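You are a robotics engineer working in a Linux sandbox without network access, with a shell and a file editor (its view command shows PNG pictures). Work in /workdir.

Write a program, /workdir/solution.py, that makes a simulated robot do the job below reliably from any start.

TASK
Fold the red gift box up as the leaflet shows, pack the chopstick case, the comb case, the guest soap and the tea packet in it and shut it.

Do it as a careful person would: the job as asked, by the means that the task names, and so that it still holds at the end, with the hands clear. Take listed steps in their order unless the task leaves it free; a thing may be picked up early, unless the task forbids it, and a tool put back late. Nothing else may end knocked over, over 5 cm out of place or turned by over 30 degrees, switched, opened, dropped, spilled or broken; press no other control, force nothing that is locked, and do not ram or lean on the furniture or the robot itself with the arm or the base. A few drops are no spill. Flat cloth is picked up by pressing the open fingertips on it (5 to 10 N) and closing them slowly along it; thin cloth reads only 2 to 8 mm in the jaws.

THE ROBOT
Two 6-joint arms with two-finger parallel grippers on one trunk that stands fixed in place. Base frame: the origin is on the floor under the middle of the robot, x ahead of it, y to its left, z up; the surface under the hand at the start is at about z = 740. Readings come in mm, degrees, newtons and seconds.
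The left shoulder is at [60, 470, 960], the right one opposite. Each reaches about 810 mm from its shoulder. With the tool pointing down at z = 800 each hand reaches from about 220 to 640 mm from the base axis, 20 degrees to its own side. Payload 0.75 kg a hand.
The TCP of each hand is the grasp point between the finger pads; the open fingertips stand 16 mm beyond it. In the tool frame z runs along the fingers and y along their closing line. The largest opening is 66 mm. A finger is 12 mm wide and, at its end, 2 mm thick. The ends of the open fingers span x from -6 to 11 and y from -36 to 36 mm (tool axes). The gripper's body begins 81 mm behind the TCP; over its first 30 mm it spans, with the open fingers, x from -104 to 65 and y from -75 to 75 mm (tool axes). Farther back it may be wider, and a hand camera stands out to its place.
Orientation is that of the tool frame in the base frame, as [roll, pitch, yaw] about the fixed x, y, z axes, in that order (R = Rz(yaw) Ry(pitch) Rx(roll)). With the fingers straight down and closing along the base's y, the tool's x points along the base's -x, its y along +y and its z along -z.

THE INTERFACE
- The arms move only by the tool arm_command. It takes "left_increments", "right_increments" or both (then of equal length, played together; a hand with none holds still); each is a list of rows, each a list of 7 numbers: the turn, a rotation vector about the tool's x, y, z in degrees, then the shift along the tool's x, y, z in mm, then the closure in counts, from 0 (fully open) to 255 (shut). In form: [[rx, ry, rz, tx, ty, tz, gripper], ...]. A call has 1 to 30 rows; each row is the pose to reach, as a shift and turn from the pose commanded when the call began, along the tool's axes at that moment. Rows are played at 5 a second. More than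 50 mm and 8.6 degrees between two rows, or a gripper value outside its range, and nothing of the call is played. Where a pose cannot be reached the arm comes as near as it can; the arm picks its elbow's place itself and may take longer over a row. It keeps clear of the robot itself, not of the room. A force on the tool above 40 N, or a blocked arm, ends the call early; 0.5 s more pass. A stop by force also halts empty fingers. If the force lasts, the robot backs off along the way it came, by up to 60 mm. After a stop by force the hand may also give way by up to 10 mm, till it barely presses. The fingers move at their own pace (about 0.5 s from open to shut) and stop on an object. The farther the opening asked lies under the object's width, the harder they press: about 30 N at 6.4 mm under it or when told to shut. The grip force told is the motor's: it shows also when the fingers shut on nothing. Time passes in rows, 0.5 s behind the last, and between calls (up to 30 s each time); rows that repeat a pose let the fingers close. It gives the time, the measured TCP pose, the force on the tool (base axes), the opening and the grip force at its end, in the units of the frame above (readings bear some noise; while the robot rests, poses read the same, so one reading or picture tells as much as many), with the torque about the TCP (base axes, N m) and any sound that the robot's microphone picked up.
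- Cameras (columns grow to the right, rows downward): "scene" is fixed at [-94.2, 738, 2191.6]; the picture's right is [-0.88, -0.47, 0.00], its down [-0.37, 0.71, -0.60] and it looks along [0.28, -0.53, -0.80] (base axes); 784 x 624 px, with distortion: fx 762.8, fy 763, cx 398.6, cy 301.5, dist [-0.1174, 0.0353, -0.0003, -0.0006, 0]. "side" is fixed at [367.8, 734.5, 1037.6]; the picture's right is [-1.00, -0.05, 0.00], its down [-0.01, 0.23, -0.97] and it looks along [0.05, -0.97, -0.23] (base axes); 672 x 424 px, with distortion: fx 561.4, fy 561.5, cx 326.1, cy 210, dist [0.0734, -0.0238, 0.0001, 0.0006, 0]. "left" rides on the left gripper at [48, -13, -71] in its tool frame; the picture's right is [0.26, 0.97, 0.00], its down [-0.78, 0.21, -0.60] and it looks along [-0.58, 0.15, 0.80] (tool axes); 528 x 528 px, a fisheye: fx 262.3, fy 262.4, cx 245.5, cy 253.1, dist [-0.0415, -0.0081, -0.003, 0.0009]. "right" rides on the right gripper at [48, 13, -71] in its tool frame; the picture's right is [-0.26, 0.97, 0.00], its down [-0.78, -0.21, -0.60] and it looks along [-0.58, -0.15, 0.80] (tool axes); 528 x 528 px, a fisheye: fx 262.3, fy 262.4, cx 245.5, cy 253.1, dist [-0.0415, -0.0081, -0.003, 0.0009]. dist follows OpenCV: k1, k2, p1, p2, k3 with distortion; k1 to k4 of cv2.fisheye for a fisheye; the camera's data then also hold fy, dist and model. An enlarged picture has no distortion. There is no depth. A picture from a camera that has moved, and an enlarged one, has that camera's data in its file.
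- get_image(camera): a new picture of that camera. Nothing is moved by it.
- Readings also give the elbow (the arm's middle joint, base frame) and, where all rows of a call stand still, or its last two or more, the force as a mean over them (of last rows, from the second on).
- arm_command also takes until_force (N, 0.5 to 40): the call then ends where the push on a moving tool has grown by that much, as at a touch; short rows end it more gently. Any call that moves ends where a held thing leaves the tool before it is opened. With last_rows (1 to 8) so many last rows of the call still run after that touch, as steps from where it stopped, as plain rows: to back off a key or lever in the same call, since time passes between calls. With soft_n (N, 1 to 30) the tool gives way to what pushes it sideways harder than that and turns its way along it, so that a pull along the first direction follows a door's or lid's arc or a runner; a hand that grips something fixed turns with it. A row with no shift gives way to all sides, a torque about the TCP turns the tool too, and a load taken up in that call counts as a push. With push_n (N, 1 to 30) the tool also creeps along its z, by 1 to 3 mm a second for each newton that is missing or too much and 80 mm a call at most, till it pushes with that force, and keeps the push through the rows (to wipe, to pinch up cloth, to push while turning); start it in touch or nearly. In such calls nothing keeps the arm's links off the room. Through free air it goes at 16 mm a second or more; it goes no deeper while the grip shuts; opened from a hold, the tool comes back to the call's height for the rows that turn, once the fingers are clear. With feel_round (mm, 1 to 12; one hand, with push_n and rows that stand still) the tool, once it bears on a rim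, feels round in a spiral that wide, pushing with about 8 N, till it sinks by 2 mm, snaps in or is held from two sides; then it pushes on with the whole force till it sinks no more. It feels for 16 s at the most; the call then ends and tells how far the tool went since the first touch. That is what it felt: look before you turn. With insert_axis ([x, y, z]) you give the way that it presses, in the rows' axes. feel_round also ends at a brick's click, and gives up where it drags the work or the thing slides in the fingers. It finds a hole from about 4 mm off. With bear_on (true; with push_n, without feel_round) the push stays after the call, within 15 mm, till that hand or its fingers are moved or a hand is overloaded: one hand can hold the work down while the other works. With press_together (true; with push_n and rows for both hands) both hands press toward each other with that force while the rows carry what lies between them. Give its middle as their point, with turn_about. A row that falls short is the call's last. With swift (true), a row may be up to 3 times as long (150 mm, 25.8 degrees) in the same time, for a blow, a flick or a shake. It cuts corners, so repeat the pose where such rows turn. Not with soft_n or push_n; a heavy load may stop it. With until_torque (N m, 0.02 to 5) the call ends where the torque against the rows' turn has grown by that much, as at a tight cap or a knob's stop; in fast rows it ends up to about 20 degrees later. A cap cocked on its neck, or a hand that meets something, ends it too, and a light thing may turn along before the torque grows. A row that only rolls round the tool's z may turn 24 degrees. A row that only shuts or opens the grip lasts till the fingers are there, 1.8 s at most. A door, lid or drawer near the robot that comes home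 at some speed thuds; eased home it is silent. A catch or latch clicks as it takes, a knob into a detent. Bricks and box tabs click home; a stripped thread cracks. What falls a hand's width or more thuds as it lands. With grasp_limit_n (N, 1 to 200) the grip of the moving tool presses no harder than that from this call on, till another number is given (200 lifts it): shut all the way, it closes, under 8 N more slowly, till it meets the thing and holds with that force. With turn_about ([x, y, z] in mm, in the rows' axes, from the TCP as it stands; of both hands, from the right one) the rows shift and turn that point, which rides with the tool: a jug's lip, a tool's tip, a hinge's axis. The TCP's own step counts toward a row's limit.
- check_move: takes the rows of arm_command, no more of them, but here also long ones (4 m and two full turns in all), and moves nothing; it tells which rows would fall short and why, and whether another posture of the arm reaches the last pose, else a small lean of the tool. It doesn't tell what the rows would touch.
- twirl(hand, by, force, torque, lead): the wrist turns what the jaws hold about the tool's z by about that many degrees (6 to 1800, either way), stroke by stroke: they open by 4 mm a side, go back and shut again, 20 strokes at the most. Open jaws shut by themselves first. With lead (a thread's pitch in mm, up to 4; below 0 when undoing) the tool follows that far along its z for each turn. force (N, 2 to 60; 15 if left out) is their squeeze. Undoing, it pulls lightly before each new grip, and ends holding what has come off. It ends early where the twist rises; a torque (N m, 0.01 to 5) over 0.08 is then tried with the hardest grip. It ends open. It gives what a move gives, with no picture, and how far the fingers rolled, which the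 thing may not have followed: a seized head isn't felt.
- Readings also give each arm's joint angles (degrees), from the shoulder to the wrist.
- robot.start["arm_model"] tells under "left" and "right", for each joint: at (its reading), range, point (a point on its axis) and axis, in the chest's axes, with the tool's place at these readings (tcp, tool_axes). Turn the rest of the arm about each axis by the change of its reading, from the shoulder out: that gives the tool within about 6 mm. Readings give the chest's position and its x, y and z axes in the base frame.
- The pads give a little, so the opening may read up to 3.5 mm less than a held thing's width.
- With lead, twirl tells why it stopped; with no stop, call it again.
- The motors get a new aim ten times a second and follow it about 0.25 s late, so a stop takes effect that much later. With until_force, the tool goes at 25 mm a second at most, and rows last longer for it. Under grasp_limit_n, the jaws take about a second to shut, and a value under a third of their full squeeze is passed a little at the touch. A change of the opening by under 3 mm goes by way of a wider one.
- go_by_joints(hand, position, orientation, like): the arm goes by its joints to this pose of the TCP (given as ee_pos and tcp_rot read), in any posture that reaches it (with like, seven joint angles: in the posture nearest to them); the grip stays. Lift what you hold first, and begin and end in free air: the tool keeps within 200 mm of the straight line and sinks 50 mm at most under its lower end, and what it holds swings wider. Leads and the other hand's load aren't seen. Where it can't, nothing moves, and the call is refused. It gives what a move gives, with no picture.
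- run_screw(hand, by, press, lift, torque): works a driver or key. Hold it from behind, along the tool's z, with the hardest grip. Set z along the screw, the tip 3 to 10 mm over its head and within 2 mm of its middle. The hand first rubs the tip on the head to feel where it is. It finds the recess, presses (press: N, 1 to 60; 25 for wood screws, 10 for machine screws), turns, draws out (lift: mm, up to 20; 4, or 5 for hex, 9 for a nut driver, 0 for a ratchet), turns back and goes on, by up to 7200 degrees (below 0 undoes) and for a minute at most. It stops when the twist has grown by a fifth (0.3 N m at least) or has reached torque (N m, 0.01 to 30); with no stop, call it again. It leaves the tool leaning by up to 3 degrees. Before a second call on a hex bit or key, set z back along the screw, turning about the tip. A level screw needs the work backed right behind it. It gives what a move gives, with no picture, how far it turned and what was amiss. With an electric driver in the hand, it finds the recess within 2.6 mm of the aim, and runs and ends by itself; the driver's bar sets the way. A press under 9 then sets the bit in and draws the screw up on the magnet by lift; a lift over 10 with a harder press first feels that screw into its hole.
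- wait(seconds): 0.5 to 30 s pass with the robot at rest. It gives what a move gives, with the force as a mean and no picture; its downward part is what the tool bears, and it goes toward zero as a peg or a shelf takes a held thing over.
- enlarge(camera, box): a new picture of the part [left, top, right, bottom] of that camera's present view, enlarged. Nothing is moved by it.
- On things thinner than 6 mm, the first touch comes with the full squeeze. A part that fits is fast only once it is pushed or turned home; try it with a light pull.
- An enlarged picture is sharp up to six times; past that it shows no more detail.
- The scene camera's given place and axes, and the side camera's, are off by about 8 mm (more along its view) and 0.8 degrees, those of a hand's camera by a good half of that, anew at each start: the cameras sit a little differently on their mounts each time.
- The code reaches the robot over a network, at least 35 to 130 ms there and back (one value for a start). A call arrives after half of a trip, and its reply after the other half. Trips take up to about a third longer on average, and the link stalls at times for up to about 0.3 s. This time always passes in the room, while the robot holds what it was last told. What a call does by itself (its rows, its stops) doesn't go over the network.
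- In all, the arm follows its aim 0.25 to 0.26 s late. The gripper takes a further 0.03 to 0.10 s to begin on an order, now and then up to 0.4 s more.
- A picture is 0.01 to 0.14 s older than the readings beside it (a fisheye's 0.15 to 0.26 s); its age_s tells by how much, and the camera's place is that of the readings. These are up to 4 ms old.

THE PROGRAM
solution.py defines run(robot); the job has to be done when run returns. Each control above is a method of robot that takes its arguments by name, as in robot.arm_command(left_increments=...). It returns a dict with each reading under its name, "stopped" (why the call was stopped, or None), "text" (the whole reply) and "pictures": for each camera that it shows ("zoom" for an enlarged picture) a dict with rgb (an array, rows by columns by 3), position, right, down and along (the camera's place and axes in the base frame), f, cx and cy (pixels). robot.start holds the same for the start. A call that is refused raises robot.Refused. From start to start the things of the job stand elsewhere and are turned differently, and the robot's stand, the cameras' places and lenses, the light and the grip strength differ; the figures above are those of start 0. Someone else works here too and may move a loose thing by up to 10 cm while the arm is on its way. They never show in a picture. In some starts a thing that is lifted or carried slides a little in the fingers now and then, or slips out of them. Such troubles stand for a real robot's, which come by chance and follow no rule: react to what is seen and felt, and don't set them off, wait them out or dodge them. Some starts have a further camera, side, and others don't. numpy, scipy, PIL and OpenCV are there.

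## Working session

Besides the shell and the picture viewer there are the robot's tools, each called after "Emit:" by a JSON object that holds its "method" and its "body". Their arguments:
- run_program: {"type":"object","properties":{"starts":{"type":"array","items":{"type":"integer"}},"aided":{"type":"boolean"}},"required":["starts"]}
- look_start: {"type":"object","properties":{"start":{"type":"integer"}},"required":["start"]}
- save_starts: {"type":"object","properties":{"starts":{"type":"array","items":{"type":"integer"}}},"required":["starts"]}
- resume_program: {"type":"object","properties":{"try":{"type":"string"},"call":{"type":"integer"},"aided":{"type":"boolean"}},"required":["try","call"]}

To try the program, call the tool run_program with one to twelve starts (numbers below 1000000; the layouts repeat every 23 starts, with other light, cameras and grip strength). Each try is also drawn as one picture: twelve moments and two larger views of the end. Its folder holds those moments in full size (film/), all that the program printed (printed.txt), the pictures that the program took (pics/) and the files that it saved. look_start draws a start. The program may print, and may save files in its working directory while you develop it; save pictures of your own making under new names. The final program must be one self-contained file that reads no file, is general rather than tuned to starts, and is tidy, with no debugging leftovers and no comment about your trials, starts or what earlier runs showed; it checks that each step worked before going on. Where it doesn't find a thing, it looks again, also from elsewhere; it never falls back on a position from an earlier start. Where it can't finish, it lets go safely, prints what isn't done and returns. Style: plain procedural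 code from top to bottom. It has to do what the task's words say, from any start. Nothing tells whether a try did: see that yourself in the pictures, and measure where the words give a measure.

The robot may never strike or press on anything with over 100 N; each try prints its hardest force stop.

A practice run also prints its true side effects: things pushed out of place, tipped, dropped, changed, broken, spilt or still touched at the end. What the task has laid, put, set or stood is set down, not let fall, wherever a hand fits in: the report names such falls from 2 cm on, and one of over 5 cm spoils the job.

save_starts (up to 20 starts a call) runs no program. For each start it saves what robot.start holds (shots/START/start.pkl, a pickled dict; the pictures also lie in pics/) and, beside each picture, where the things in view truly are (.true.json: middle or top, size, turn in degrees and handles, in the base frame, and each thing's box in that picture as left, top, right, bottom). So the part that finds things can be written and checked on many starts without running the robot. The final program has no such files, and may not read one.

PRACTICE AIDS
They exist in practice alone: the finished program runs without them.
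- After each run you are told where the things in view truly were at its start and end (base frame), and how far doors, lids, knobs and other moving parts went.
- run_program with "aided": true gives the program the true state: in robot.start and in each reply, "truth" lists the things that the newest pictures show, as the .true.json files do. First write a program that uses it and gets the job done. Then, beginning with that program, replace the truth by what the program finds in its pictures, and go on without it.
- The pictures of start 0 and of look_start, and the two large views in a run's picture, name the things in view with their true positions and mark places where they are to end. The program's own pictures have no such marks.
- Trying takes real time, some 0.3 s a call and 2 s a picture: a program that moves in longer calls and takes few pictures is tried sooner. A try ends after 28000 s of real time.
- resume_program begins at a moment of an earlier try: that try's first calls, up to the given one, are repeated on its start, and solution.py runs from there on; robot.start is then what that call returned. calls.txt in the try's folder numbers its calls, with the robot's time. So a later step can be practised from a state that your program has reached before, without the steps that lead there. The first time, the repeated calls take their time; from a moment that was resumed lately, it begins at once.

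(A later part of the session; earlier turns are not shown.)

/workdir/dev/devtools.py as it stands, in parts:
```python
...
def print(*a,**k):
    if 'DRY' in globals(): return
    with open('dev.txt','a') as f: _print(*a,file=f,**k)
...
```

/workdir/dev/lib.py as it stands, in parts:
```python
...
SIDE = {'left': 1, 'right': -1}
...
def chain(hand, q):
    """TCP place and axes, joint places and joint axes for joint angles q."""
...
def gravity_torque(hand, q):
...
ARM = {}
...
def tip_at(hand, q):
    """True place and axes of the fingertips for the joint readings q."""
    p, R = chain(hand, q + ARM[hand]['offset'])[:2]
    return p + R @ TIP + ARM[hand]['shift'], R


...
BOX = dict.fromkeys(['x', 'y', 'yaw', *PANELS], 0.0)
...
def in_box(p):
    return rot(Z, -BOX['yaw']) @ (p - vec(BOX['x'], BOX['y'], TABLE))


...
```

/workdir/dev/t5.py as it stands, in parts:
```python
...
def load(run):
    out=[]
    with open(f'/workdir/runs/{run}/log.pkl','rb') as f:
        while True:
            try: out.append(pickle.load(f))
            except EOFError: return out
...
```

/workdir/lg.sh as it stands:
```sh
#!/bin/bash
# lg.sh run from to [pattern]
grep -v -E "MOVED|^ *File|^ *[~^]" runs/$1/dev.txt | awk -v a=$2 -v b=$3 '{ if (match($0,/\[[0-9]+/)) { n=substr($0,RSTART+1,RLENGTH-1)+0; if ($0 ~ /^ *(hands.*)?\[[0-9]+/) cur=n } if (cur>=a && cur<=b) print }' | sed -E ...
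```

View /workdir/pics/v.png

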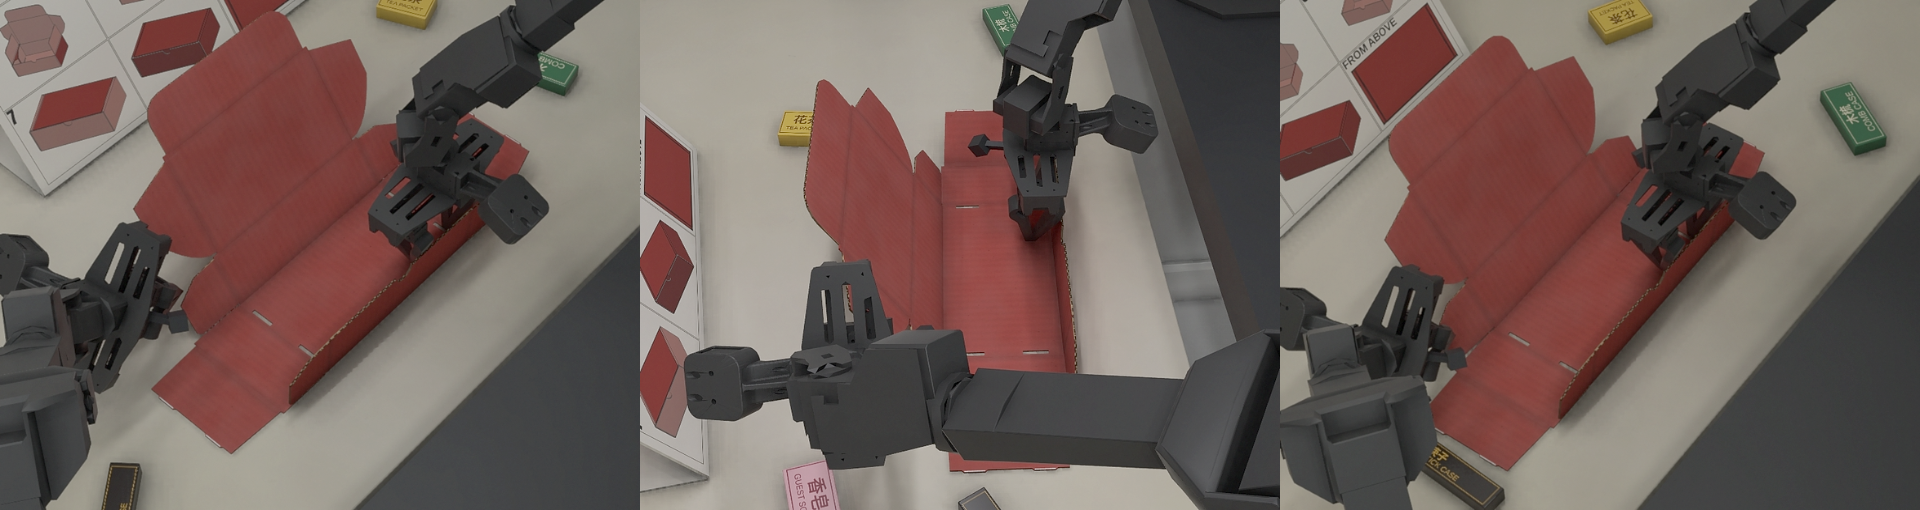

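```bash
cd /workdir; for s in 41; do echo == $s; ./lg.sh 059_start$s 218 290 | sed -E 's/\[3[0-9][0-9], -[0-9]+\] -?[0-9.]+ 0//'; done;  for s in 29 39 40; do echo == $s; ./lg.sh 059_start$s 212 232 "Louter"| sed -E 's/\[3[0-9][0-9], -[0-9]+\] -?[0-9.]+ 0//'; done
```

```text
== 41
[218 415s] look | ([381, -92], 0, 0) back=85 front=84 Lfrontear=88 Rinner=11 Rtop=33
 [221] -125 -2 [-2.4 193.8 1.4] F [-7.9 9.7 7.9] Louter=0.0 Ltop=-0.2 Linner=0.4  gap 65.7
 [222] -115 -1 [-3.9 184.9 1.8] F [-6.6 11. 3.4] Louter=0.0 Ltop=-0.2 Linner=0.2  gap 65.7
 [223] -115 6 [-3.4 184.6 6.5] F [3.6 -1. -6.3] Louter=2.2 Ltop=0.2 Linner=0.2  gap 65.7
 [224] -126 6 [-7.7 191.5 7.6] F [7.2 -8.4 -6.2] Louter=0.4 Ltop=0.9 Linner=0.8  gap 65.7
 [226] -125 0 [-0.4 196.6 16.9] F [-6.9 8.4 9.9] Louter=0.4 Ltop=0.9 Linner=0.8  gap 65.7
 [227] -113 0 [0.7 192.9 16.9] F [-4.6 12.7 10.9] Louter=0.4 Ltop=0.9 Linner=0.8  gap 65.7
 [228] -113 8 [-4.2 186.7 20.6] F [0.8 1.2 -5.6] Louter=2.9 Ltop=1.5 Linner=1.2  gap 65.7
 [229] -112 18 [-4.6 183.9 27.3] F [-6.4 8.4 2.1] Louter=5.4 Ltop=4.6 Linner=4.3  gap 65.7
 [230] -109 30 [-4.6 179.9 34.7] F [-6.5 8.5 1.9] Louter=8.0 Ltop=8.0 Linner=7.5  gap 65.7
 [231] -102 36 [-4.7 175.7 38.5] F [-7.6 10.9 3.4] Louter=4.5 Ltop=14.3 Linner=14.1  gap 65.7
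 [232] -89 46 [-4.2 169.7 47.7] F [1.4 1.9 -4.8] Louter=2.4 Ltop=21.5 Linner=29.5  gap 50.4
 [233] -73 52 [-4.7 158.7 54.4] F [-7.3 7.7 1.8] Louter=5.4 Ltop=23.6 Linner=44.8  gap 36.1
[235 434s] lifted | ([382, -92], 0, 0) front=84 Lbackear=88 Lfrontear=88 Linner=45 Louter=5 Ltop=24 Rtop=33
 [236] -53 52 [-4.4 139.5 55.4] F [-6.4 8.9 0.7] Louter=8.0 Ltop=24.9 Linner=63.2  gap 36.1
 [237] -79 46 [-7.4 155.1 48.9] F [7.7 -9.1 -3.5] Louter=7.1 Ltop=16.2 Linner=44.7  gap 49.6
 [238] -120 34 [-7.9 187.5 37.8] F [7.3 -7.8 -4. ] Louter=0.7 Ltop=9.5 Linner=28.8  gap 66.1
[243 444s] look | ([382, -92], 0, 0) back=85 front=84 Linner=29 Rinner=11 Rtop=33
 [245] -124 10 [-7.8 192.1 16.1] F [1.8 0.3 3.1] Louter=0.7 Ltop=9.5 Linner=28.7  gap 66.1
 [246] -112 13 [-7.4 180.6 18.3] F [-5.2 5.5 1.8] Louter=0.7 Ltop=9.5 Linner=28.7  gap 66.1
 [247] -102 26 [-7.7 171.1 29.7] F [0.3 -0.7 -5.5] Louter=0.7 Ltop=9.5 Linner=28.7  gap 66.1
 [248] -85 41 [-6.9 159.3 46.2] F [-1.4 0.8 -5.2] Louter=5.9 Ltop=13.7 Linner=40.0  gap 56.2
 [249] -72 49 [-6. 154.1 52.2] F [-6. 7.7 1.5] Louter=8.7 Ltop=16.5 Linner=47.0  gap 44.2
 [250] -57 51 [-6.5 141.2 54.5] F [-5.4 8.2 2.7] Louter=8.1 Ltop=22.1 Linner=61.9  gap 40.2
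 [251] -41 48 [-6.1 125.3 55. ] F [-3.5 5.2 3. ] Louter=9.8 Ltop=23.5 Linner=82.5  gap 40.1
 [252] -31 34 [-6.5 118. 40.3] F [7.8 -7.3 -4.2] Louter=1.1 Ltop=22.9 Linner=112.2  gap 31.6
 [253] -27 26 [-6.6 116.8 32.9] F [0.4 -0.2 3.7] Louter=-0.0 Ltop=21.6 Linner=124.6  gap 24.5
 [255] -34 38 [-7.5 120.8 42.3] F [0.2 0.5 -4.9] Louter=3.0 Ltop=14.9 Linner=113.8  gap 32.7
 [256] -56 43 [-7.1 146.7 43.5] F [-7. 7.7 2. ] Louter=0.1 Ltop=12.2 Linner=87.1  gap 19.8
 [257] shut [-7.1 162.1 41.8] F [6.1 -6.8 1.1] Louter=-0.1 Ltop=7.1 Linner=83.5  gap 1.0
CHECKPOINT roll_left 259
[261 470s] knee | ([382, -92], 0, 0) front=84 Lbackear=88 Lfrontear=88 Linner=72 Louter=18 Ltop=10 Rtop=33
 [262] -70 12 [-7.8 139.7 22.4] F [7.6 -8.4 -4.8] Louter=17.5 Ltop=9.8 Linner=71.5  gap 66.3
 [263] -55 13 [-7.6 125.7 24.4] F [-2.9 4.6 4.4] Louter=18.4 Ltop=9.8 Linner=71.5  gap 66.3
 [264] -43 29 [-8.9 115.7 42. ] F [6.6 -6.6 -5.9] Louter=36.2 Ltop=9.8 Linner=71.3  gap 66.3
 [265] -34 39 [-8. 108.7 50.9] F [-0.1 0. -7.4] Louter=46.8 Ltop=9.8 Linner=71.2  gap 66.3
 [266] -23 47 [-7. 96.5 61. ] F [-7.4 9. 1.5] Louter=61.6 Ltop=9.8 Linner=71.2  gap 66.3
 [267] -11 51 [-6. 86.2 64. ] F [-7.3 8.3 1. ] Louter=74.1 Ltop=9.7 Linner=71.1  gap 66.3
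 [268] -1 52 [-6.4 75.1 66.1] F [-7.2 8.2 0.9] Louter=86.7 Ltop=9.7 Linner=71.1  gap 66.3
 [269] -2 50 [-6.9 80.3 61. ] F [6.3 -7.1 -4.4] Louter=89.0 Ltop=9.7 Linner=71.0  gap 49.6
 [270] -1 38 [-6.1 80. 48.7] F [-5.4 8.5 1.7] Louter=88.8 Ltop=11.6 Linner=85.4  gap 49.5
 [271] -1 27 [-5.1 81.6 33.6] F [-6.8 9.9 2.4] Louter=89.9 Ltop=14.8 Linner=107.4  gap 42.0
 [272] -1 17 [-4.8 86.7 19.2] F [-7.4 10.4 2.1] Louter=89.8 Ltop=17.7 Linner=129.6  gap 30.4
 [273] -1 10 [-5.9 89.9 12.4] F [-7.1 11.2 4. ] Louter=90.4 Ltop=28.8 Linner=131.2  gap 22.2
 [274] 5 19 clicks 0 [-10.3 99.3 10.7] F [12.3 -20.2 -5.1] Louter=90.4 Ltop=53.4 Linner=126.1  gap 5.4
 [275] 5 10 clicks 0 [-10.5 99.3 10.7] F [0.4 -2.8 18.4] Louter=90.4 Ltop=54.2 Linner=125.3  gap 5.4
STOPPED 277 stopped in row 4 (left hand): the held thing left the tool; the commanded pose is now the measured one
 [278] 3.5 19 clicks 0 [-10.5 99.3 8.2] F [11. -18.6 -10.7] Louter=90.4 Ltop=56.2 Linner=123.5  gap 5.5
 [279] 3.5 10 clicks 0 [-10.3 99.4 7.5] F [-5.7 6.9 14.6] Louter=90.4 Ltop=56.4 Linner=123.2  gap 5.5
 [281] 5.5 19 clicks 0 [-10. 99.2 12.2] F [10.3 -16.5 -6.4] Louter=90.5 Ltop=53.1 Linner=126.3  gap 6.1
 [282] 5.5 10 clicks 0 [-13.7 100.2 1.4] F [-1. -1.8 7.5] Louter=90.4 Ltop=54.6 Linner=125.0  gap 6.3
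 [284] 0 19 clicks 0 [-10.9 100.1 6. ] F [12.6 -22.3 -6.6] Louter=90.4 Ltop=54.1 Linner=125.4  gap 5.5
 [285] 0 10 clicks 0 [-11. 100.2 5.5] F [-3.3 2.2 14. ] Louter=90.4 Ltop=54.7 Linner=124.8  gap 5.5
Traceback (most recent call last):
<run_path>.Failed: the left side wall did not click home
[290 509s] failed | ([381, -92], 0, 0) front=82 Lbackear=90 Lfrontear=90 Linner=122 Louter=90 Ltop=49 Rtop=33
== 29
 [213] -125 -2 [-2.7 192. 2.2] F [-7.1 11.2 7.5] Louter=0.1 Ltop=-1.3 Linner=1.2  gap 66.1
 [214] -115 -1 [-4. 185. 1.8] F [-6.1 12.5 2.9] Louter=0.1 Ltop=-1.2 Linner=1.1  gap 66.1
 [215] -115 6 [-2.9 184.3 8.1] F [5.2 -2.5 -4.1] Louter=1.2 Ltop=2.0 Linner=1.9  gap 66.1
 [216] -126 6 [-9.3 192.9 7.9] F [6.4 -9.5 -5.2] Louter=0.6 Ltop=1.0 Linner=1.1  gap 66.0
 [218] -125 0 [-1.5 197.2 17. ] F [-7. 9.6 11.3] Louter=0.6 Ltop=1.0 Linner=1.1  gap 66.1
 [219] -113 0 [-0. 189.2 16.7] F [-2.9 7.8 5.7] Louter=0.6 Ltop=1.0 Linner=1.1  gap 66.1
 [220] -113 8 [-2.1 185.9 21.2] F [1.4 1. -6.2] Louter=3.1 Ltop=2.1 Linner=1.9  gap 66.1
 [221] -112 18 [-3.6 183.5 26.3] F [-3.9 7.4 2.7] Louter=5.7 Ltop=4.4 Linner=4.1  gap 66.1
 [222] -109 30 [-4.4 179.6 33.7] F [-5.2 9.6 2.6] Louter=8.5 Ltop=7.7 Linner=7.3  gap 66.1
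 [223] -102 36 [-4.3 175.1 38.6] F [-7.3 10.7 3.3] Louter=5.0 Ltop=14.5 Linner=14.2  gap 66.1
 [224] -89 46 [-4.3 168.1 48.9] F [0.9 0.8 -5.7] Louter=3.1 Ltop=23.7 Linner=28.4  gap 50.6
 [225] -73 52 [-5.2 158.9 54.5] F [-6.4 9.2 0.8] Louter=8.0 Ltop=26.0 Linner=38.1  gap 36.1
[227 437s] lifted | ([386, -100], 1, 0) front=85 Lbackear=87 Lfrontear=90 Linner=38 Louter=8 Ltop=26 Rtop=32
 [228] -53 52 [-5.3 139.1 54.4] F [-6.2 9.7 1.3] Louter=8.7 Ltop=30.7 Linner=56.7  gap 36.2
 [229] -79 46 [-7.5 155.3 48.5] F [7.6 -10.7 -3.7] Louter=8.2 Ltop=19.4 Linner=38.7  gap 50.4
 [230] -120 34 [-7.7 187.6 39.1] F [7.2 -9. -4.2] Louter=0.7 Ltop=11.8 Linner=25.3  gap 66.0
== 39
 [213] -125 -2 [-4. 196.1 1.5] F [-7.8 10.1 7.4] Louter=0.1 Ltop=-0.7 Linner=0.9  gap 66.0
 [214] -115 -1 [-5. 185. 1.6] F [-8.7 14.5 4.5] Louter=0.1 Ltop=-0.7 Linner=0.6  gap 66.0
 [215] -115 6 [-4.8 184.9 5.5] F [1.9 0.8 -6.5] Louter=1.5 Ltop=0.3 Linner=0.6  gap 66.0
 [216] -126 6 [-9.3 191.5 7.5] F [8.5 -10.1 -5.6] Louter=0.4 Ltop=0.8 Linner=0.6  gap 66.0
 [218] -125 0 [-1.4 195.6 17. ] F [-2.8 4.3 6.1] Louter=0.4 Ltop=0.8 Linner=0.6  gap 66.0
 [219] -113 0 [-4.4 188.3 16.8] F [-5.4 8.2 6.3] Louter=0.4 Ltop=0.8 Linner=0.6  gap 66.0
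 [220] -113 8 [-4.9 186.9 19.5] F [-0.3 2.7 -5.7] Louter=2.6 Ltop=1.3 Linner=1.1  gap 66.0
 [221] -112 18 [-5.2 184.2 26.8] F [-6.9 8.7 2.3] Louter=5.4 Ltop=4.2 Linner=3.8  gap 66.0
 [222] -109 30 [-5.4 180.4 33.8] F [-7.5 10.1 1.4] Louter=7.6 Ltop=7.8 Linner=7.3  gap 66.0
 [223] -102 36 [-5.3 176.5 38.7] F [-8.4 11.4 2.2] Louter=5.3 Ltop=13.4 Linner=13.1  gap 66.0
 [224] -89 46 [-4.6 170.3 47. ] F [-0. 2. -5.] Louter=1.2 Ltop=22.5 Linner=29.3  gap 50.7
 [225] -73 52 [-4.4 158.9 54.4] F [-7.7 10.1 1.2] Louter=4.0 Ltop=24.9 Linner=44.9  gap 35.8
[227 430s] lifted | ([380, -97], -1, 0) front=84 Lbackear=88 Lfrontear=88 Linner=45 Louter=4 Ltop=25 Rtop=32
 [228] -53 52 [-4.8 140.4 54.1] F [-7.3 10.8 1.9] Louter=6.0 Ltop=26.2 Linner=62.9  gap 35.8
 [229] -79 46 [-7.9 155.4 48.9] F [9.8 -10.4 -3.8] Louter=7.3 Ltop=16.8 Linner=43.4  gap 50.1
 [230] -120 34 [-7.1 186.7 38.4] F [9. -8.8 -4.3] Louter=0.7 Ltop=10.3 Linner=28.5  gap 66.0
== 40
 [213] -125 -2 [-3.4 193.4 1.3] F [-5.5 5.9 4.3] Louter=0.0 Ltop=-0.1 Linner=0.2  gap 65.8
 [214] -115 -1 [-6.4 185.1 3.5] F [-7.2 9.1 2. ] Louter=0.1 Ltop=-0.1 Linner=0.2  gap 65.9
 [215] -115 6 [-9. 176.3 11.5] F [9.9 -7.9 -4.6] Louter=0.2 Ltop=0.1 Linner=0.2  gap 65.6
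 [216] -126 6 [-7.7 193. 7.8] F [7.9 -7.4 -4.9] Louter=0.2 Ltop=0.1 Linner=0.2  gap 65.6
 [218] -125 0 [-2.7 196.9 15.7] F [-4.8 3.7 4.1] Louter=0.2 Ltop=0.1 Linner=0.2  gap 65.6
 [219] -113 0 [-4.8 189.2 15.6] F [-6.6 7.5 3.2] Louter=0.0 Ltop=0.1 Linner=0.2  gap 66.2
 [220] -113 8 [-10.5 182.3 20.8] F [1.3 -0.2 -6. ] Louter=0.0 Ltop=0.1 Linner=0.1  gap 65.9
 [221] -112 18 [-8.5 180.4 28.5] F [-7. 5.1 1.9] Louter=0.0 Ltop=0.1 Linner=0.1  gap 65.9
 [222] -109 30 [-8.3 176.6 35.8] F [-6.5 6.4 2.4] Louter=0.0 Ltop=0.1 Linner=0.1  gap 65.9
 [223] -102 36 [-7.2 172.3 40.8] F [-6.1 6.7 1.8] Louter=0.0 Ltop=0.1 Linner=0.1  gap 65.9
 [224] -89 46 [-8.6 167.9 47.3] F [1.3 -1.1 -5.7] Louter=0.0 Ltop=0.1 Linner=0.1  gap 50.3
 [225] -73 52 [-7. 156.8 56. ] F [-7.4 8. 0.6] Louter=0.0 Ltop=0.1 Linner=0.1  gap 36.3
 [228] -53 52 [-8.8 137.8 57. ] F [-7.8 7.5 1. ] Louter=0.0 Ltop=0.1 Linner=0.1  gap 36.3
 [229] -79 46 [-8.2 155.2 49.7] F [9.3 -8.4 -4.7] Louter=0.0 Ltop=0.1 Linner=0.1  gap 50.3
 [230] -120 34 [-6.9 187.6 38.2] F [8.8 -8.6 -4.2] Louter=0.0 Ltop=0.1 Linner=0.1  gap 65.9
```

```bash
cd /workdir; ./lg.sh 059_start45 84 185 | cut -c1-150 | grep -v -E "^ \[(9[0-9]|10[0-2])\]"; echo; ./lg.sh 059_start33 405 480 | cut -c1-150 | grep -E "over|out|look" | sed -E 's/ [LR](back|front)ear=[0-9]+//g; s/ [LR](inner|outer|top)=[0-9]+//g'; for s in 26 33 34 35 40 41 44 45 29 39 24; do echo -n "$s: "; grep -E "tip (50|22|74|35)|\] over" runs/059_start$s/dev.txt | head -6 | sed -E 's/.*\] (tip [0-9]+|over).* (front|back)=([-0-9.]+\??)( lid=[-0-9.]+)?.*/\1 \2=\3\4;/' | tr '\n' ' '; grep -E "slid" runs/059_start$s/dev.txt | wc -l; done
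```

```text
[87 121s] look | ([380, -95], -1, 0) 
[104 139s] lifted | ([380, -95], -1, 0) Rinner=26 Router=12 Rtop=31
 [105] -57 49 [-0.3 -148.8 47.8] F [-6.4 -6. 1.7] Router=12.1 Rtop=48.7 Rinner=25.6 [380, -95] -1.0 0 gap 23.8
 [106] -63 21 [1.8 -159.4 21.7] F [0.4 -0.8 3.6] Router=4.0 Rtop=56.8 Rinner=20.9 [380, -95] -1.0 0 gap 10.5
 [115] tip 50 [-38.1 -159.9 57.8] F [4.2 4.6 -6.8] front=48.2 Router=13.5 Rtop=55.2 Rinner=21.3 [362, -96, 785.0] -1.0 50 gap 1.1
[117 156s] tipped | ([362, -96, 785.0], -1, 50) front=48 Rinner=21 Router=13 Rtop=55
 [119] tip 22 [-12.1 -160. 41.3] F [-4.8 -4.2 0.9] front=22.3 Router=10.5 Rtop=56.1 Rinner=23.0 [378, -96, 762.0] -1.0 22 gap 1.1
 [123] tip 0 [0.6 -160.1 21.7] F [-5.7 -3.2 1.5] Router=8.6 Rtop=58.0 Rinner=22.9 [382, -96] -1.0 0 gap 1.1
 [135] tip 74 [62.2 -161.9 63. ] F [-10.7 -6.8 4.2] back=73.1 Router=10.1 Rtop=60.3 Rinner=18.6 [421, -100, 795.0] 0.0 73 gap 0.9
[137 185s] tipped | ([421, -100, 795.0], 0, 73) back=73 Rinner=19 Router=10 Rtop=60
 [139] tip 35 [23.5 -162.4 49.9] F [6.6 2.6 -1.7] back=34.7 Router=9.0 Rtop=61.6 Rinner=19.4 [391, -100, 773.0] 0.0 35 gap 0.9
 [143] tip 0 [0.2 -160.1 19.3] F [0.3 0.5 1.4] Router=8.4 Rtop=59.7 Rinner=21.3 [383, -96] -2.0 0 gap 0.9
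CHECKPOINT raise_back 149
[153 211s] look | ([381, -96], -2, 0) Rinner=11 Router=2 Rtop=33
 [158] over [-56.2 -83.2 48.1] F [3. 1.2 3.3] [382, -96] -2.0 0 gap 25.2
CHECKPOINT raise_front 161
[165 270s] look | ([382, -97], -2, 0) Rinner=11 Router=2 Rtop=33
 [171] over [3.9 -26.8 34.1] F [-7.1 -5.9 7.3] front=142.1 [384, -98] -1.0 0 gap 50.4
CHECKPOINT fold_left_ears 174
[178 322s] look | ([384, -98], -1, 0) Rinner=11 Rtop=33

[412 728s] look | ([348, -49], 0, 0)
[416 728s] items | ([348, -49], 0, 0)
[420 731s] look | ([348, -49], 0, 0)
[429 742s] look | ([347, -48], 0, 0) back=85 front=85
 [433] tuck over [44.8 71.9 160.7] F [-2.9 5. 5.8] tuck=108.5 lid=2.7 [348, -48] 0.0 0 gap 1.1
[440 770s] look | ([348, -48], 0, 0) back=85 front=85
 [443] over [45.8 58.5 110.6] F [-5.7 6.1 2.5] Lwing=148.1 lid=-2.7 [347, -48] 1.0 0 gap 0.0
 [446] out [29.2 163.4 142.3] F [6.7 -4.9 -4.6] Lwing=89.2 back=84.6 [347, -48] 0.0 0 gap 0.0
[450 796s] look | ([347, -48], 0, 0) back=85 front=85 Lwing=89
[462 815s] look | ([347, -47], 1, 0) back=85 front=85 Lwing=89
 [465] over [75.7 -81.5 115.5] F [-2.6 -15.6 7.8] Rwing=54.1 [357, -41] 6.0 0 gap 0.0
 [468] out [33.3 -162.4 144. ] F [6.2 1.7 -4.1] Rwing=30.0 back=87.5 [341, -48] -3.0 0 gap 0.0
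[477 851s] look | ([341, -48], -3, 0) Lwing=89 Rwing=30
26: tip 50 front=49.6; tip 22 front=21.4; tip 74 back=67.8; tip 35 back=34.9; over back=37.0? lid=0.2; over front=141.9; 2
33: tip 50 front=49.9; tip 22 front=22.0; tip 74 back=67.9; tip 35 back=34.5; over back=36.3? lid=0.3; over front=142.3; 2
34: tip 50 front=50.0; tip 22 front=22.4; tip 74 back=68.3; tip 35 back=33.6; over back=36.4? lid=0.3; over front=141.2; 1
35: tip 50 front=49.0; tip 22 front=22.2; tip 74 back=73.8; tip 35 back=35.1; over back=36.3? lid=14.6; over front=137.8; 2
40: tip 50 front=49.0; tip 22 front=22.4; tip 74 back=72.0; tip 35 back=34.0; over back=36.8? lid=16.7; over front=139.9; 1
41: tip 50 front=48.9; tip 22 front=22.2; tip 74 back=73.4; tip 35 back=35.0; over back=37.2? lid=16.9; over front=142.0; 2
44: tip 50 front=49.5; tip 22 front=21.9; tip 74 back=71.5; tip 35 back=34.4; over back=36.6? lid=0.2; over front=137.8; 2
45: tip 50 front=48.2; tip 22 front=22.3; tip 74 back=73.1; tip 35 back=34.7; over back=10.3? lid=-2.3; over front=142.1; 2
29: tip 50 front=49.3; tip 22 front=22.0; tip 74 back=70.8; tip 35 back=35.0; over back=37.4? lid=0.3; over front=142.9; 1
39: tip 50 front=49.3; tip 22 front=22.4; tip 74 back=73.0; tip 35 back=34.6; over back=36.8? lid=0.2; over front=140.8; 1
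24: tip 50 front=49.5; tip 22 front=22.3; tip 74 back=69.6; tip 35 back=34.8; over back=36.8? lid=0.2; over front=141.5; 1
```

```bash
cd /workdir; for s in 26 33 34 35 37 40 41 44 45 29 39 24; do echo "== $s"; grep MOVED runs/059_start$s/dev.txt | grep -v -E "knurled|gift" | awk '$2<350' | cut -c1-120| head -5; done; cat dev/pr.py; python3 dev/pr.py 059_start45 150 161;  python3 dev/pr.py 059_start33 150 161
```

```text
== 26
== 33
== 34
== 35
== 37
== 40
== 41
== 44
== 45
== 29
== 39
== 24
import sys,glob,re
d=sorted(glob.glob('/workdir/runs/*'+sys.argv[1]+'*'))[-1]; a=int(sys.argv[2]); b=int(sys.argv[3])
n=0
for l in open(d+'/printed.txt'):
    m=re.search(r'\[(\d+)[\] ]',l) if l.lstrip().startswith('[') else None
    if m: n=int(m.group(1))
    if a<=n<=b: print(re.sub(r' +',' ',re.sub(r'\.0\b','',re.sub(r'F \[[^\]]*\] ','',l) if len(sys.argv)<5 else l)).rstrip())
```

```bash
cd /workdir; cat > dev/tl.py <<'E'
"""tl.py run a b hand: tip positions (box frame of the last dump) per call"""
import sys,glob,pickle,numpy as np
sys.path.insert(0,'/workdir/dev'); from lib import *
np.set_printoptions(precision=1,suppress=True)
run='/workdir/runs/'+sys.argv[1]; a,b=int(sys.argv[2]),int(sys.argv[3]); h=sys.argv[4]
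ds=[f for f in sorted(glob.glob(run+'/dump_*.pkl')) if int(f[-8:-4])<=a]; d=pickle.load(open(ds[-1],'rb'))
ARM.update(d['ARM']); t=d['truth']['red gift box']; BOX.update(x=t['centre'][0],y=t['centre'][1],yaw=t['yaw']+90)
f=open(run+'/log.pkl','rb')
while 1:
    try: n,k,r=pickle.load(f)
    except EOFError: break
    if a<=n<=b: r=r[h]; print(n,k[:4],'tip',in_box(tip_at(h,r['q'])[0]),'aim',in_box(tip_at(h,r['aim'])[0]),'F',np.array(r['F']),'gap',r['gap'],'q',np.round(r['q']))
E
python3 dev/tl.py 059_start45 154 161 right; python3 dev/tl.py 059_start33 154 161 right; ls runs/059_start45/film; grep -E "^(14[89]|15[0-9]) " runs/059_start45/calls.txt | cut -c1-100; for s in 33 35 45; do grep MOVED runs/059_start$s/dev.txt | grep -v -E "knurled|gift" | awk '$2<440' | cut -c1-120; done
```

```text
154 arm_ tip [  50.2 -200.4  119.5] aim [ 140.2 -154.    75.7] F [-7.5 -0.5  0.2] gap 65.9 q [  9.  20. 107.  34.  62. 100.]
155 arm_ tip [ 139.7 -153.8   74.1] aim [ 140.2 -154.    75.7] F [-6.9 -1.4  4.1] gap 65.9 q [ 2. 53. 87. 75. 81. 95.]
156 arm_ tip [139.1 -82.9  75.9] aim [140.2 -84.   75.7] F [-7.5 -2.2  5.5] gap 65.9 q [10. 54. 84. 80. 76. 99.]
157 arm_ tip [141.6 -82.3  76.5] aim [140.2 -84.   75.7] F [-6.8 -0.8  4.9] gap 25.2 q [10. 54. 84. 80. 75. 99.]
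158 arm_ tip [-56.2 -83.2  48.1] aim [-56.5 -84.   49.4] F [3.  1.1 3.3] gap 25.2 q [ 34.  32. 148. 146.  62. -63.]
159 wait tip [-57.5 -84.3  46.4] aim [-56.5 -84.   49.4] F [ 0.1 -0.5  1. ] gap 25.2 q [ 34.  33. 148. 147.  62. -63.]
160 arm_ tip [ 70.6 -84.3 110.8] aim [ 71.6 -84.  111.7] F [-6.6 -1.2  3.1] gap 25.2 q [ 14.  33. 111.  83.  60.  49.]
161 arm_ tip [  75.6 -161.7  146. ] aim [  73.6 -161.   147.6] F [ 6.9  1.6 -4.6] gap 45.1 q [  3.  27. 113.  73.  68.  52.]
154 arm_ tip [  57.6 -200.8  118.5] aim [ 140.2 -154.    75.7] F [-7.   0.1  1.3] gap 65.9 q [  7.  26.  99.  37.  70. 100.]
155 arm_ tip [ 140.3 -153.7   75.7] aim [ 140.2 -154.    75.7] F [-9.  -0.7  4.6] gap 65.9 q [ 1. 57. 77. 75. 87. 99.]
156 arm_ tip [140.3 -83.3  76.2] aim [140.2 -84.   75.7] F [-3.6 -1.4  3.4] gap 65.9 q [  9.  57.  75.  80.  81. 102.]
157 arm_ tip [141.1 -83.2  75.3] aim [140.2 -84.   75.7] F [-3.1 -1.4  3.2] gap 25.1 q [  9.  57.  75.  81.  81. 102.]
158 arm_ tip [-51.9 -86.1  49.7] aim [-56.5 -84.   49.4] F [5.9 0.9 4. ] gap 25.6 q [ 26.  32. 145. 139.  63. -62.]
159 wait tip [-55.7 -86.   47.3] aim [-56.5 -84.   49.4] F [0.7 0.4 1.9] gap 25.5 q [ 26.  33. 146. 139.  63. -62.]
160 arm_ tip [ 71.2 -84.3 110.6] aim [ 71.6 -84.  111.7] F [-6.1 -0.5  3.1] gap 25.2 q [ 12.  35. 105.  81.  66.  51.]
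161 arm_ tip [  74.6 -161.7  146.1] aim [  73.6 -161.   147.6] F [ 1.7  0.8 -5.2] gap 45.2 q [  2.  30. 106.  72.  74.  54.]
00_0s.png
01_38s.png
02_71s.png
03_97s.png
04_138s.png
05_195s.png
06_333s.png
07_473s.png
08_629s.png
09_711s.png
10_755s.png
11_799s.png
148 203.7 s arm_command
149 205.8 s arm_command
150 209.8 s arm_command
151 210.8 s wait
152 210.9 s enlarge
153 211.0 s get_image
154 217.7 s arm_command
155 221.0 s arm_command
156 222.8 s arm_command
157 223.9 s arm_command
158 228.5 s arm_command
159 259.1 s wait
  MOVED 372 guest soap [344.0, 6.0, 752.0] -1.0 -> [353.0, 8.0, 751.0] -3.0
  MOVED 385 tea packet [389.0, -413.0, 749.0] 62.0 -> [383.0, -411.0, 749.0] 63.0
  MOVED 392 tea packet [339.0, -91.0, 758.0] -175.0 -> [339.0, -92.0, 751.0] -175.0
  MOVED 406 comb case [529.0, -472.0, 748.0] 103.0 -> [522.0, -475.0, 748.0] 105.0
  MOVED 398 tea packet [342.0, -96.0, 757.0] 180.0 -> [342.0, -97.0, 751.0] -180.0
  MOVED 420 tea packet [342.0, -98.0, 751.0] -179.0 -> [341.0, -107.0, 751.0] -178.0
```

```bash
cd /workdir; cat > dev/vd.py <<'E'
"""vd.py run:call:index ... -> pics/v.png"""
import cv2,numpy as np,pickle,glob,sys
ims=[]; H=int(sys.argv[1])
for a in sys.argv[2:]:
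    r,n,i=a.split(':'); fs=sorted(glob.glob('/workdir/runs/*%s/dump_*.pkl'%r)); fs=[f for f in fs if f.split('/')[3]==fs[-1].split('/')[3]]
    f=min(fs,key=lambda f:abs(int(f[-8:-4])-int(n))); d=pickle.load(open(f,'rb'))
    im=cv2.imdecode(d['pics'][int(i)]['rgb'],1)[:,:,::-1]; im=cv2.resize((255*(im/255.)**0.7).astype(np.uint8),(int(H*im.shape[1]/im.shape[0]),H),interpolation=cv2.INTER_AREA)
    cv2.putText(im,'%s %s'%(r,f[-8:-4]),(5,20),0,.6,(0,255,255),2); ims.append(im)
rows=[[]]
for im in ims:
    if sum(i.shape[1] for i in rows[-1])+im.shape[1]>1700: rows.append([])
    rows[-1].append(im)
rows=[np.hstack(r) for r in rows]; W=max(r.shape[1] for r in rows)
cv2.imwrite('/workdir/pics/v.png',np.vstack([np.pad(r,((0,0),(0,W-r.shape[1]),(0,0))) for r in rows]))
E
python3 dev/vd.py 370 059_start45:153:0 059_start45:153:1 059_start33:153:0 059_start33:153:1
```

```text
(no output)
```

View /workdir/pics/v.png

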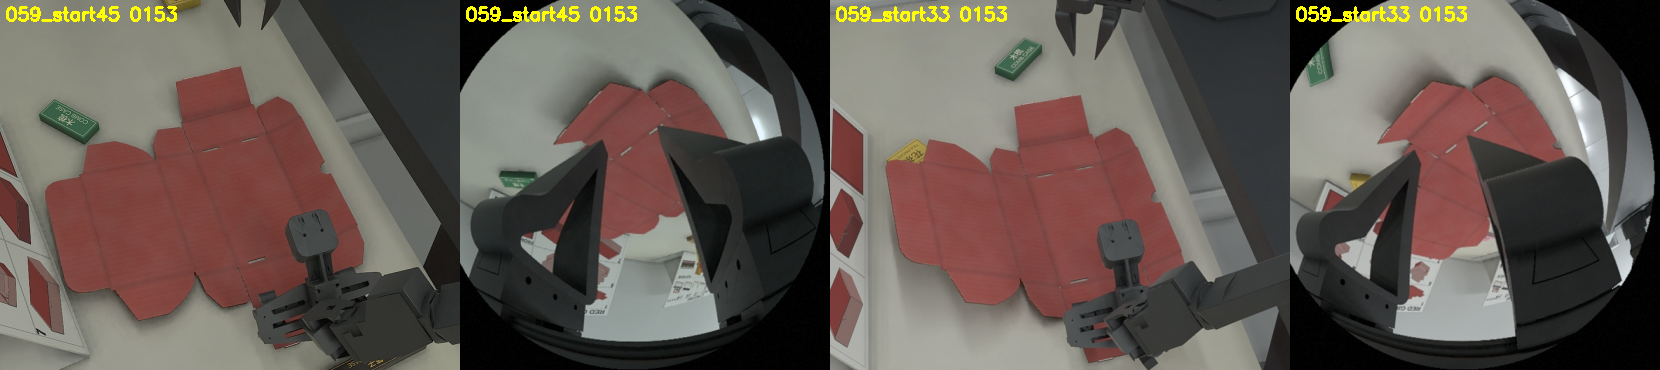

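```bash
cd /workdir; python3 dev/tl.py 059_start35 463 468 left;  python3 dev/tl.py 059_start35 463 466 right; echo; python3 dev/tl.py 059_start33 441 444 left; echo; python3 dev/tl.py 059_start33 463 466 right; python3 dev/tl.py 059_start35 485 488 right; python3 dev/vd.py 420 059_start35:462:0 059_start35:472:0 059_start33:477:0
```

```text
463 arm_ tip [ 79.7 172.4 159.4] aim [ 79.7 171.7 160.3] F [-6.6  1.4  1.6] gap 0.0 q [-20.  27. 103. -74.  67. 113.]
464 arm_ tip [ 80.3 132.7 109.4] aim [ 79.7 131.7 110.3] F [-6.   4.5  2.4] gap 0.0 q [-25.  36.  99. -79.  62. 118.]
465 arm_ tip [ 77.   77.7 113.1] aim [ 46.4  57.8 112.7] F [-3.7 16.5  6.1] gap 0.0 q [ -41.   28.  114. -132.   32.  166.]
466 wait tip [ 78.2  75.9 113.4] aim [ 46.4  57.8 112.7] F [-1.  13.8  5. ] gap 0.0 q [ -41.   29.  113. -132.   32.  167.]
467 arm_ tip [ 29.1 108.9 113.9] aim [ 27.2 109.3 114.1] F [-2.9  1.3  2.6] gap 0.0 q [ -36.   26.  119. -108.   45.  146.]
468 arm_ tip [ 27.  161.6 143. ] aim [ 27.2 162.3 142.3] F [ 6.4 -3.6 -5.5] gap 0.0 q [ -28.   18.  126. -100.   50.  143.]
463 arm_ tip [ -27.7 -100.1   29.7] aim [-28.4 -99.3  30. ] F [-1.1 -1.3 18.2] gap 5.6 q [  54.   31.  102.   -6.   49. -132.]
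464 arm_ tip [ -27.7 -100.1   29.7] aim [-28.4 -99.3  30. ] F [-0.5 -1.3 17.5] gap 5.6 q [  54.   31.  102.   -6.   49. -132.]
465 arm_ tip [ -26.4 -103.4   29.1] aim [-28.4 -99.3  30. ] F [-1.4 -2.8 17.6] gap 6.2 q [  53.   31.  102.   -6.   50. -130.]
466 wait tip [ -26.4 -104.1   29.2] aim [-28.4 -99.3  30. ] F [-2.6 -4.2 18.5] gap 6.2 q [  53.   31.  102.   -6.   50. -130.]

441 arm_ tip [ 80.9 172.9 158.9] aim [ 81.5 171.7 160.1] F [-9.1  3.6  1.6] gap 0.0 q [-22.  32.  94. -68.  70. 104.]
442 arm_ tip [ 81.1 132.9 109.2] aim [ 81.5 131.7 110.1] F [-7.3  5.4  3.3] gap 0.0 q [-27.  41.  90. -71.  65. 107.]
443 arm_ tip [ 45.8  58.5 110.6] aim [ 48.2  57.8 112.7] F [-5.7  6.1  2.5] gap 0.0 q [ -45.   32.  108. -118.   33.  153.]
444 wait tip [ 47.7  57.5 111.3] aim [ 48.2  57.8 112.7] F [-3.   3.6  2.3] gap 0.0 q [ -45.   32.  108. -118.   33.  153.]

463 arm_ tip [  85.  -173.1  157.9] aim [  83.6 -171.7  159.2] F [-7.  -0.7  2. ] gap 0.0 q [   9.   31.   97.   65.   79. -113.]
464 arm_ tip [  84.4 -131.9  109.2] aim [  83.6 -131.7  109.2] F [-6.6 -1.9  3.5] gap 0.0 q [  14.   38.   96.   69.   73. -116.]
465 arm_ tip [ 75.7 -81.5 115.5] aim [ 50.5 -57.8 113.2] F [ -2.3 -15.6   7.8] gap 0.0 q [  27.   25.  121.  113.   43. -158.]
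466 wait tip [ 76.2 -79.7 115.8] aim [ 50.5 -57.8 113.2] F [  0.7 -12.9   7.7] gap 0.0 q [  27.   25.  121.  114.   43. -159.]
485 arm_ tip [  72.3 -172.3  160.9] aim [  71.9 -171.7  161.9] F [-9.5 -2.6  1.6] gap 0.0 q [  14.   34.   92.   55.   84. -109.]
486 arm_ tip [  71.1 -132.2  112.6] aim [  71.9 -131.7  111.9] F [-7.3 -3.1  3. ] gap 0.0 q [  19.   40.   91.   59.   78. -113.]
487 arm_ tip [ 37.3 -58.1 109.3] aim [ 38.6 -57.8 111.5] F [-5.9 -4.7  2.7] gap 0.0 q [  34.   27.  118.   98.   46. -154.]
488 wait tip [ 39.  -57.3 109.9] aim [ 38.6 -57.8 111.5] F [-1.9 -2.2  2.4] gap 0.0 q [  34.   27.  118.   99.   46. -155.]
```

View /workdir/pics/v.png

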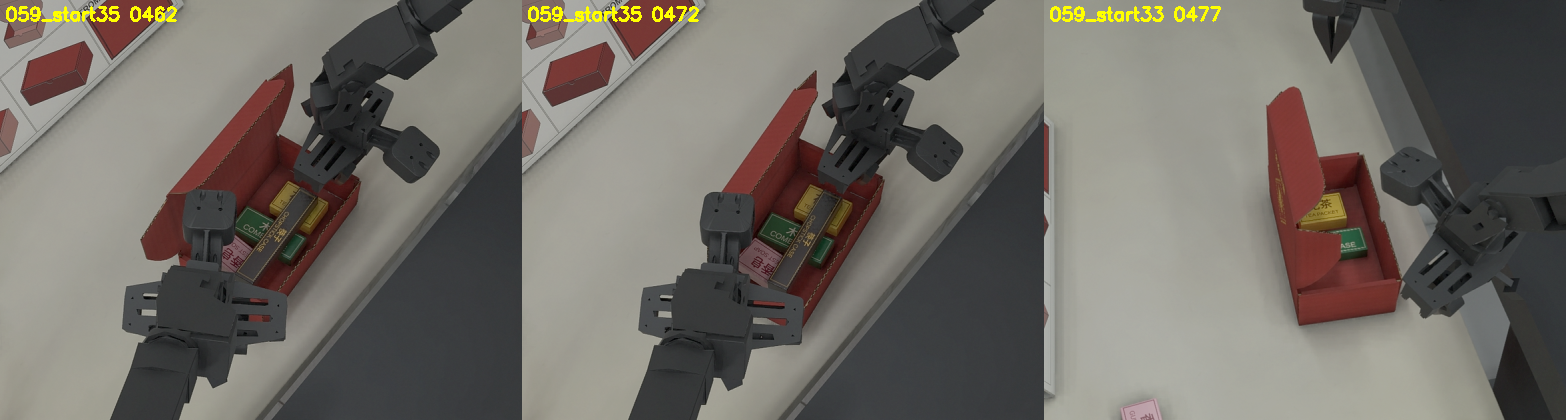

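```bash
cd /workdir; python3 - <<'E'
import pickle,numpy as np
np.set_printoptions(precision=1,suppress=True,linewidth=200)
for run,h,ns in (('059_start35','left',(464,465,466)),('059_start33','right',(465,466)),('059_start33','left',(443,444))):
    f=open('runs/%s/log.pkl'%run,'rb')
    while 1:
        try: n,k,r=pickle.load(f)
        except EOFError: break
        if n in ns: r=r[h]; print(run,n,'q',r['q'],'sent-q',r['sent']-r['q'],'F',r['F'],'T',r['T'])
E
grep -E "^46[3-6] " runs/059_start35/calls.txt; cat dev/lg.py
```

```text
059_start35 464 q [-25.   36.   99.3 -79.5  62.1 117.6] sent-q [-0.2 -0.2 -0.9 -0.5 -0.1  0. ] F [-6.0, 4.5, 2.4] T [-0.06, 0.08, -0.23]
059_start35 465 q [ -41.2   28.4  113.8 -132.1   32.1  166.3] sent-q [-3.9 -0.1 -0.6 -0.8  0.2  1. ] F [-3.7, 16.5, 6.1] T [-0.19, 0.0, -0.16]
059_start35 466 q [ -41.4   28.6  113.4 -132.4   31.8  166.5] sent-q [-3.7 -0.3 -0.2 -0.5  0.5  0.8] F [-1.0, 13.8, 5.0] T [-0.16, -0.01, -0.15]
059_start33 465 q [  27.    24.8  120.7  113.1   43.2 -158.3] sent-q [ 3.9  0.1 -0.5  0.3  0.3 -0.8] F [-2.3, -15.6, 7.8] T [0.21, 0.05, 0.27]
059_start33 466 q [  27.3   24.9  120.5  113.6   43.  -158.7] sent-q [ 3.7  0.  -0.3 -0.2  0.5 -0.4] F [0.7, -12.9, 7.7] T [0.15, 0.04, 0.19]
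059_start33 443 q [ -44.6   31.6  108.4 -117.6   32.9  153.2] sent-q [ 0.  -0.1 -1.2 -0.8  0.   0.5] F [-5.7, 6.1, 2.5] T [-0.15, 0.0, -0.23]
059_start33 444 q [ -44.6   31.7  108.  -117.8   32.7  153.3] sent-q [ 0.1 -0.2 -0.9 -0.6  0.3  0.4] F [-3.0, 3.6, 2.3] T [-0.09, -0.02, -0.14]
463 836.0 s arm_command
464 837.6 s arm_command
465 840.7 s arm_command
466 851.3 s wait
import sys,pickle,glob,numpy as np
sys.path.insert(0,'/workdir/dev'); from lib import *
np.set_printoptions(precision=2,suppress=True,linewidth=200)
d=sorted(glob.glob('/workdir/runs/*'+sys.argv[1]+'*'))[-1]; a,b=int(sys.argv[2]),int(sys.argv[3])
f=open(d+'/log.pkl','rb')
while True:
    try: n,k,D=pickle.load(f)
    except EOFError: break
    if a<=n<=b:
        for h in sys.argv[4:]:
            e=D[h]; print(n,k[:6],h[0],'q',e['q'],'aim-q',e['aim']-e['q'],'sent-q',e['sent']-e['q'],'dp',(chain(h,e['aim'])[0]-chain(h,e['q'])[0]).round(1),e['F'])
```

```bash
cd /workdir; cat > dev/stiff.py <<'E'
import sys,pickle,glob,numpy as np
sys.path.insert(0,'/workdir/dev'); from lib import *
np.set_printoptions(precision=2,suppress=True,linewidth=200)
for run in sorted(glob.glob('/workdir/runs/059*'))[:12]:
  for h in SIDE:
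    f=open(run+'/log.pkl','rb'); A=[];B=[];G=[]
    while True:
        try: n,k,D=pickle.load(f)
        except EOFError: break
        if n<5: continue
        e=D[h]; p,R,pts,ax=chain(h,e['q']); tau=np.cross(ax,p-pts)@np.array(e['F'])/1000+ax@np.array(e['T'])
        A.append(tau); B.append(e['sent']-e['q']); G.append(gravity_torque(h,e['q']))
    A,B,G=map(np.array,(A,B,G)); out=[];res=[];gs=[]
    for j in range(6):
        M=np.stack([-A[:,j],-G[:,j],np.ones(len(A))],1); w=np.ones(len(A))
        for _ in range(8):
            x=np.linalg.lstsq(M*w[:,None],B[:,j]*w,rcond=None)[0]; r=B[:,j]-M@x; w=1/np.sqrt(1+(r/0.1)**2)
        out.append(x[0]); gs.append(x[1]); res.append(np.median(np.abs(r)))
    print(run[-2:],h[0],np.array(out),np.array(gs),np.array(res),np.abs(B[:,0]).max().round(1))
E
python3 dev/stiff.py
```

```text
24 l [0.03 0.22 0.18 0.75 0.05 1.78] [ 0.    0.08  0.22  0.55 -0.83 -2.16] [0.1  0.37 0.13 0.14 0.2  0.22] 1.9
24 r [ 0.35  0.15  0.21  0.39 -0.01  3.33] [ 0.   -0.06  0.1   0.39  0.61  2.02] [0.14 0.09 0.08 0.09 0.1  0.18] 1.2
26 l [0.05 0.25 0.14 0.74 0.15 2.16] [ 0.    0.06  0.46  1.38 -0.7  -2.19] [0.08 0.17 0.07 0.17 0.12 0.15] 10.5
26 r [ 0.2   0.18  0.18  0.25 -0.02  1.73] [ 0.   -0.02  0.05  0.66  0.48  2.11] [0.13 0.2  0.12 0.13 0.16 0.15] 2.3
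29 l [0.11 0.26 0.18 0.93 0.01 5.96] [ 0.    0.08 -0.1  -0.4  -1.33 -2.97] [0.1  0.3  0.15 0.17 0.18 0.26] 1.4
29 r [ 0.07  0.17  0.22 -0.25 -0.   -0.82] [ 0.   -0.01  0.24  1.49  0.4   1.09] [0.06 0.09 0.09 0.08 0.13 0.28] 1.1
33 l [0.01 0.2  0.17 0.6  0.09 2.85] [ 0.   -0.01 -0.21  0.35  0.38 -1.64] [0.11 0.24 0.17 0.15 0.26 0.33] 2.2
33 r [0.18 0.19 0.22 0.2  0.05 2.37] [0.   0.01 0.23 0.73 0.26 2.34] [0.08 0.2  0.11 0.09 0.17 0.16] 3.9
34 l [0.01 0.28 0.24 0.8  0.06 4.2 ] [ 0.    0.15 -0.18  0.29 -0.43  1.41] [0.04 0.13 0.13 0.13 0.11 0.25] 1.8
34 r [ 0.49  0.17  0.18  0.4   0.03 -0.6 ] [ 0.   -0.02  0.17  1.06  0.66  3.12] [0.15 0.16 0.15 0.17 0.16 0.17] 1.2
35 l [ 0.05  0.23  0.2   0.49 -0.03  2.34] [0.   0.03 0.16 0.32 0.73 5.59] [0.11 0.26 0.14 0.15 0.16 0.17] 3.9
35 r [0.12 0.22 0.19 0.19 0.04 1.49] [0.   0.03 0.11 0.72 0.6  5.79] [0.08 0.23 0.11 0.12 0.14 0.18] 2.6
37 l [ 0.26  0.39  0.18  0.1  -0.03 -0.54] [  0.     0.11  -1.18   1.95   0.95 -11.82] [0.08 0.19 0.04 0.07 0.06 0.07] 0.7
37 r [0.27 0.21 0.22 0.13 0.18 3.6 ] [ 0.   -0.02 -0.04  0.54 -0.13  8.09] [0.07 0.07 0.08 0.08 0.05 0.08] 0.4
39 l [0.03 0.21 0.2  0.62 0.03 3.58] [ 0.    0.02  0.18  0.69 -0.38  2.33] [0.13 0.42 0.15 0.12 0.2  0.16] 1.2
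39 r [0.16 0.19 0.16 0.11 0.03 1.03] [0.   0.   0.07 1.47 0.54 2.14] [0.09 0.08 0.08 0.06 0.09 0.23] 1.1
40 l [0.14 0.26 0.16 0.43 0.06 2.26] [ 0.    0.08  0.45  0.89 -0.59 -2.03] [0.16 0.36 0.16 0.14 0.25 0.2 ] 1.8
40 r [0.35 0.17 0.18 0.29 0.1  2.95] [ 0.   -0.02  0.19  0.62  0.93  2.39] [0.11 0.11 0.07 0.07 0.09 0.12] 1.8
41 l [0.05 0.26 0.2  0.4  0.04 2.49] [ 0.    0.14  0.31  0.71 -0.8   1.46] [0.13 0.32 0.15 0.13 0.15 0.22] 1.9
41 r [ 0.09  0.16  0.23  0.06 -0.    3.09] [ 0.   -0.04  0.25  0.99  0.13 -0.36] [0.09 0.11 0.14 0.12 0.19 0.17] 1.8
44 l [0.05 0.23 0.25 0.47 0.09 3.81] [ 0.    0.01  0.16  0.87 -1.16  6.87] [0.08 0.17 0.11 0.11 0.17 0.23] 11.2
44 r [ 0.37  0.18  0.17  0.14  0.   -0.46] [ 0.    0.    0.19  0.84  0.29 -0.64] [0.14 0.22 0.11 0.14 0.16 0.17] 1.7
45 l [ 0.05  0.19  0.17  0.75 -0.04  2.1 ] [ 0.   -0.01  0.07  0.19  0.87  0.23] [0.11 0.29 0.19 0.14 0.19 0.25] 2.2
45 r [ 0.09  0.18  0.21  0.24 -0.03  1.47] [0.   0.   0.3  0.51 0.17 4.86] [0.09 0.16 0.13 0.1  0.19 0.15] 1.8
```

```bash
cd /workdir; python3 - <<'E'
import sys,pickle,glob,numpy as np
sys.path.insert(0,'/workdir/dev'); from lib import *
import matplotlib; matplotlib.use('Agg'); import matplotlib.pyplot as plt
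fig,ax_=plt.subplots(1,6,figsize=(18,3.6))
for run in sorted(glob.glob('/workdir/runs/059*'))[:12]:
  for h in SIDE:
    f=open(run+'/log.pkl','rb'); A=[];B=[]
    while True:
        try: n,k,D=pickle.load(f)
        except EOFError: break
        if n<5: continue
        e=D[h]; p,R,pts,ax=chain(h,e['q']); tau=np.cross(ax,p-pts)@np.array(e['F'])/1000+ax@np.array(e['T'])
        A.append(tau); B.append(e['sent']-e['q'])
    A,B=np.array(A),np.array(B)
    for j in range(6): ax_[j].plot(-A[:,j],B[:,j],'.',ms=2,c='b' if h=='left' else 'r'); ax_[j].grid(True)
for j in range(6): ax_[j].set_ylim(-5,5)
plt.tight_layout(); plt.savefig('pics/v.png',dpi=90)
E
```

```text
Traceback (most recent call last):
  File "<stdin>", line 3, in <module>
ModuleNotFoundError: No module named 'matplotlib'
```

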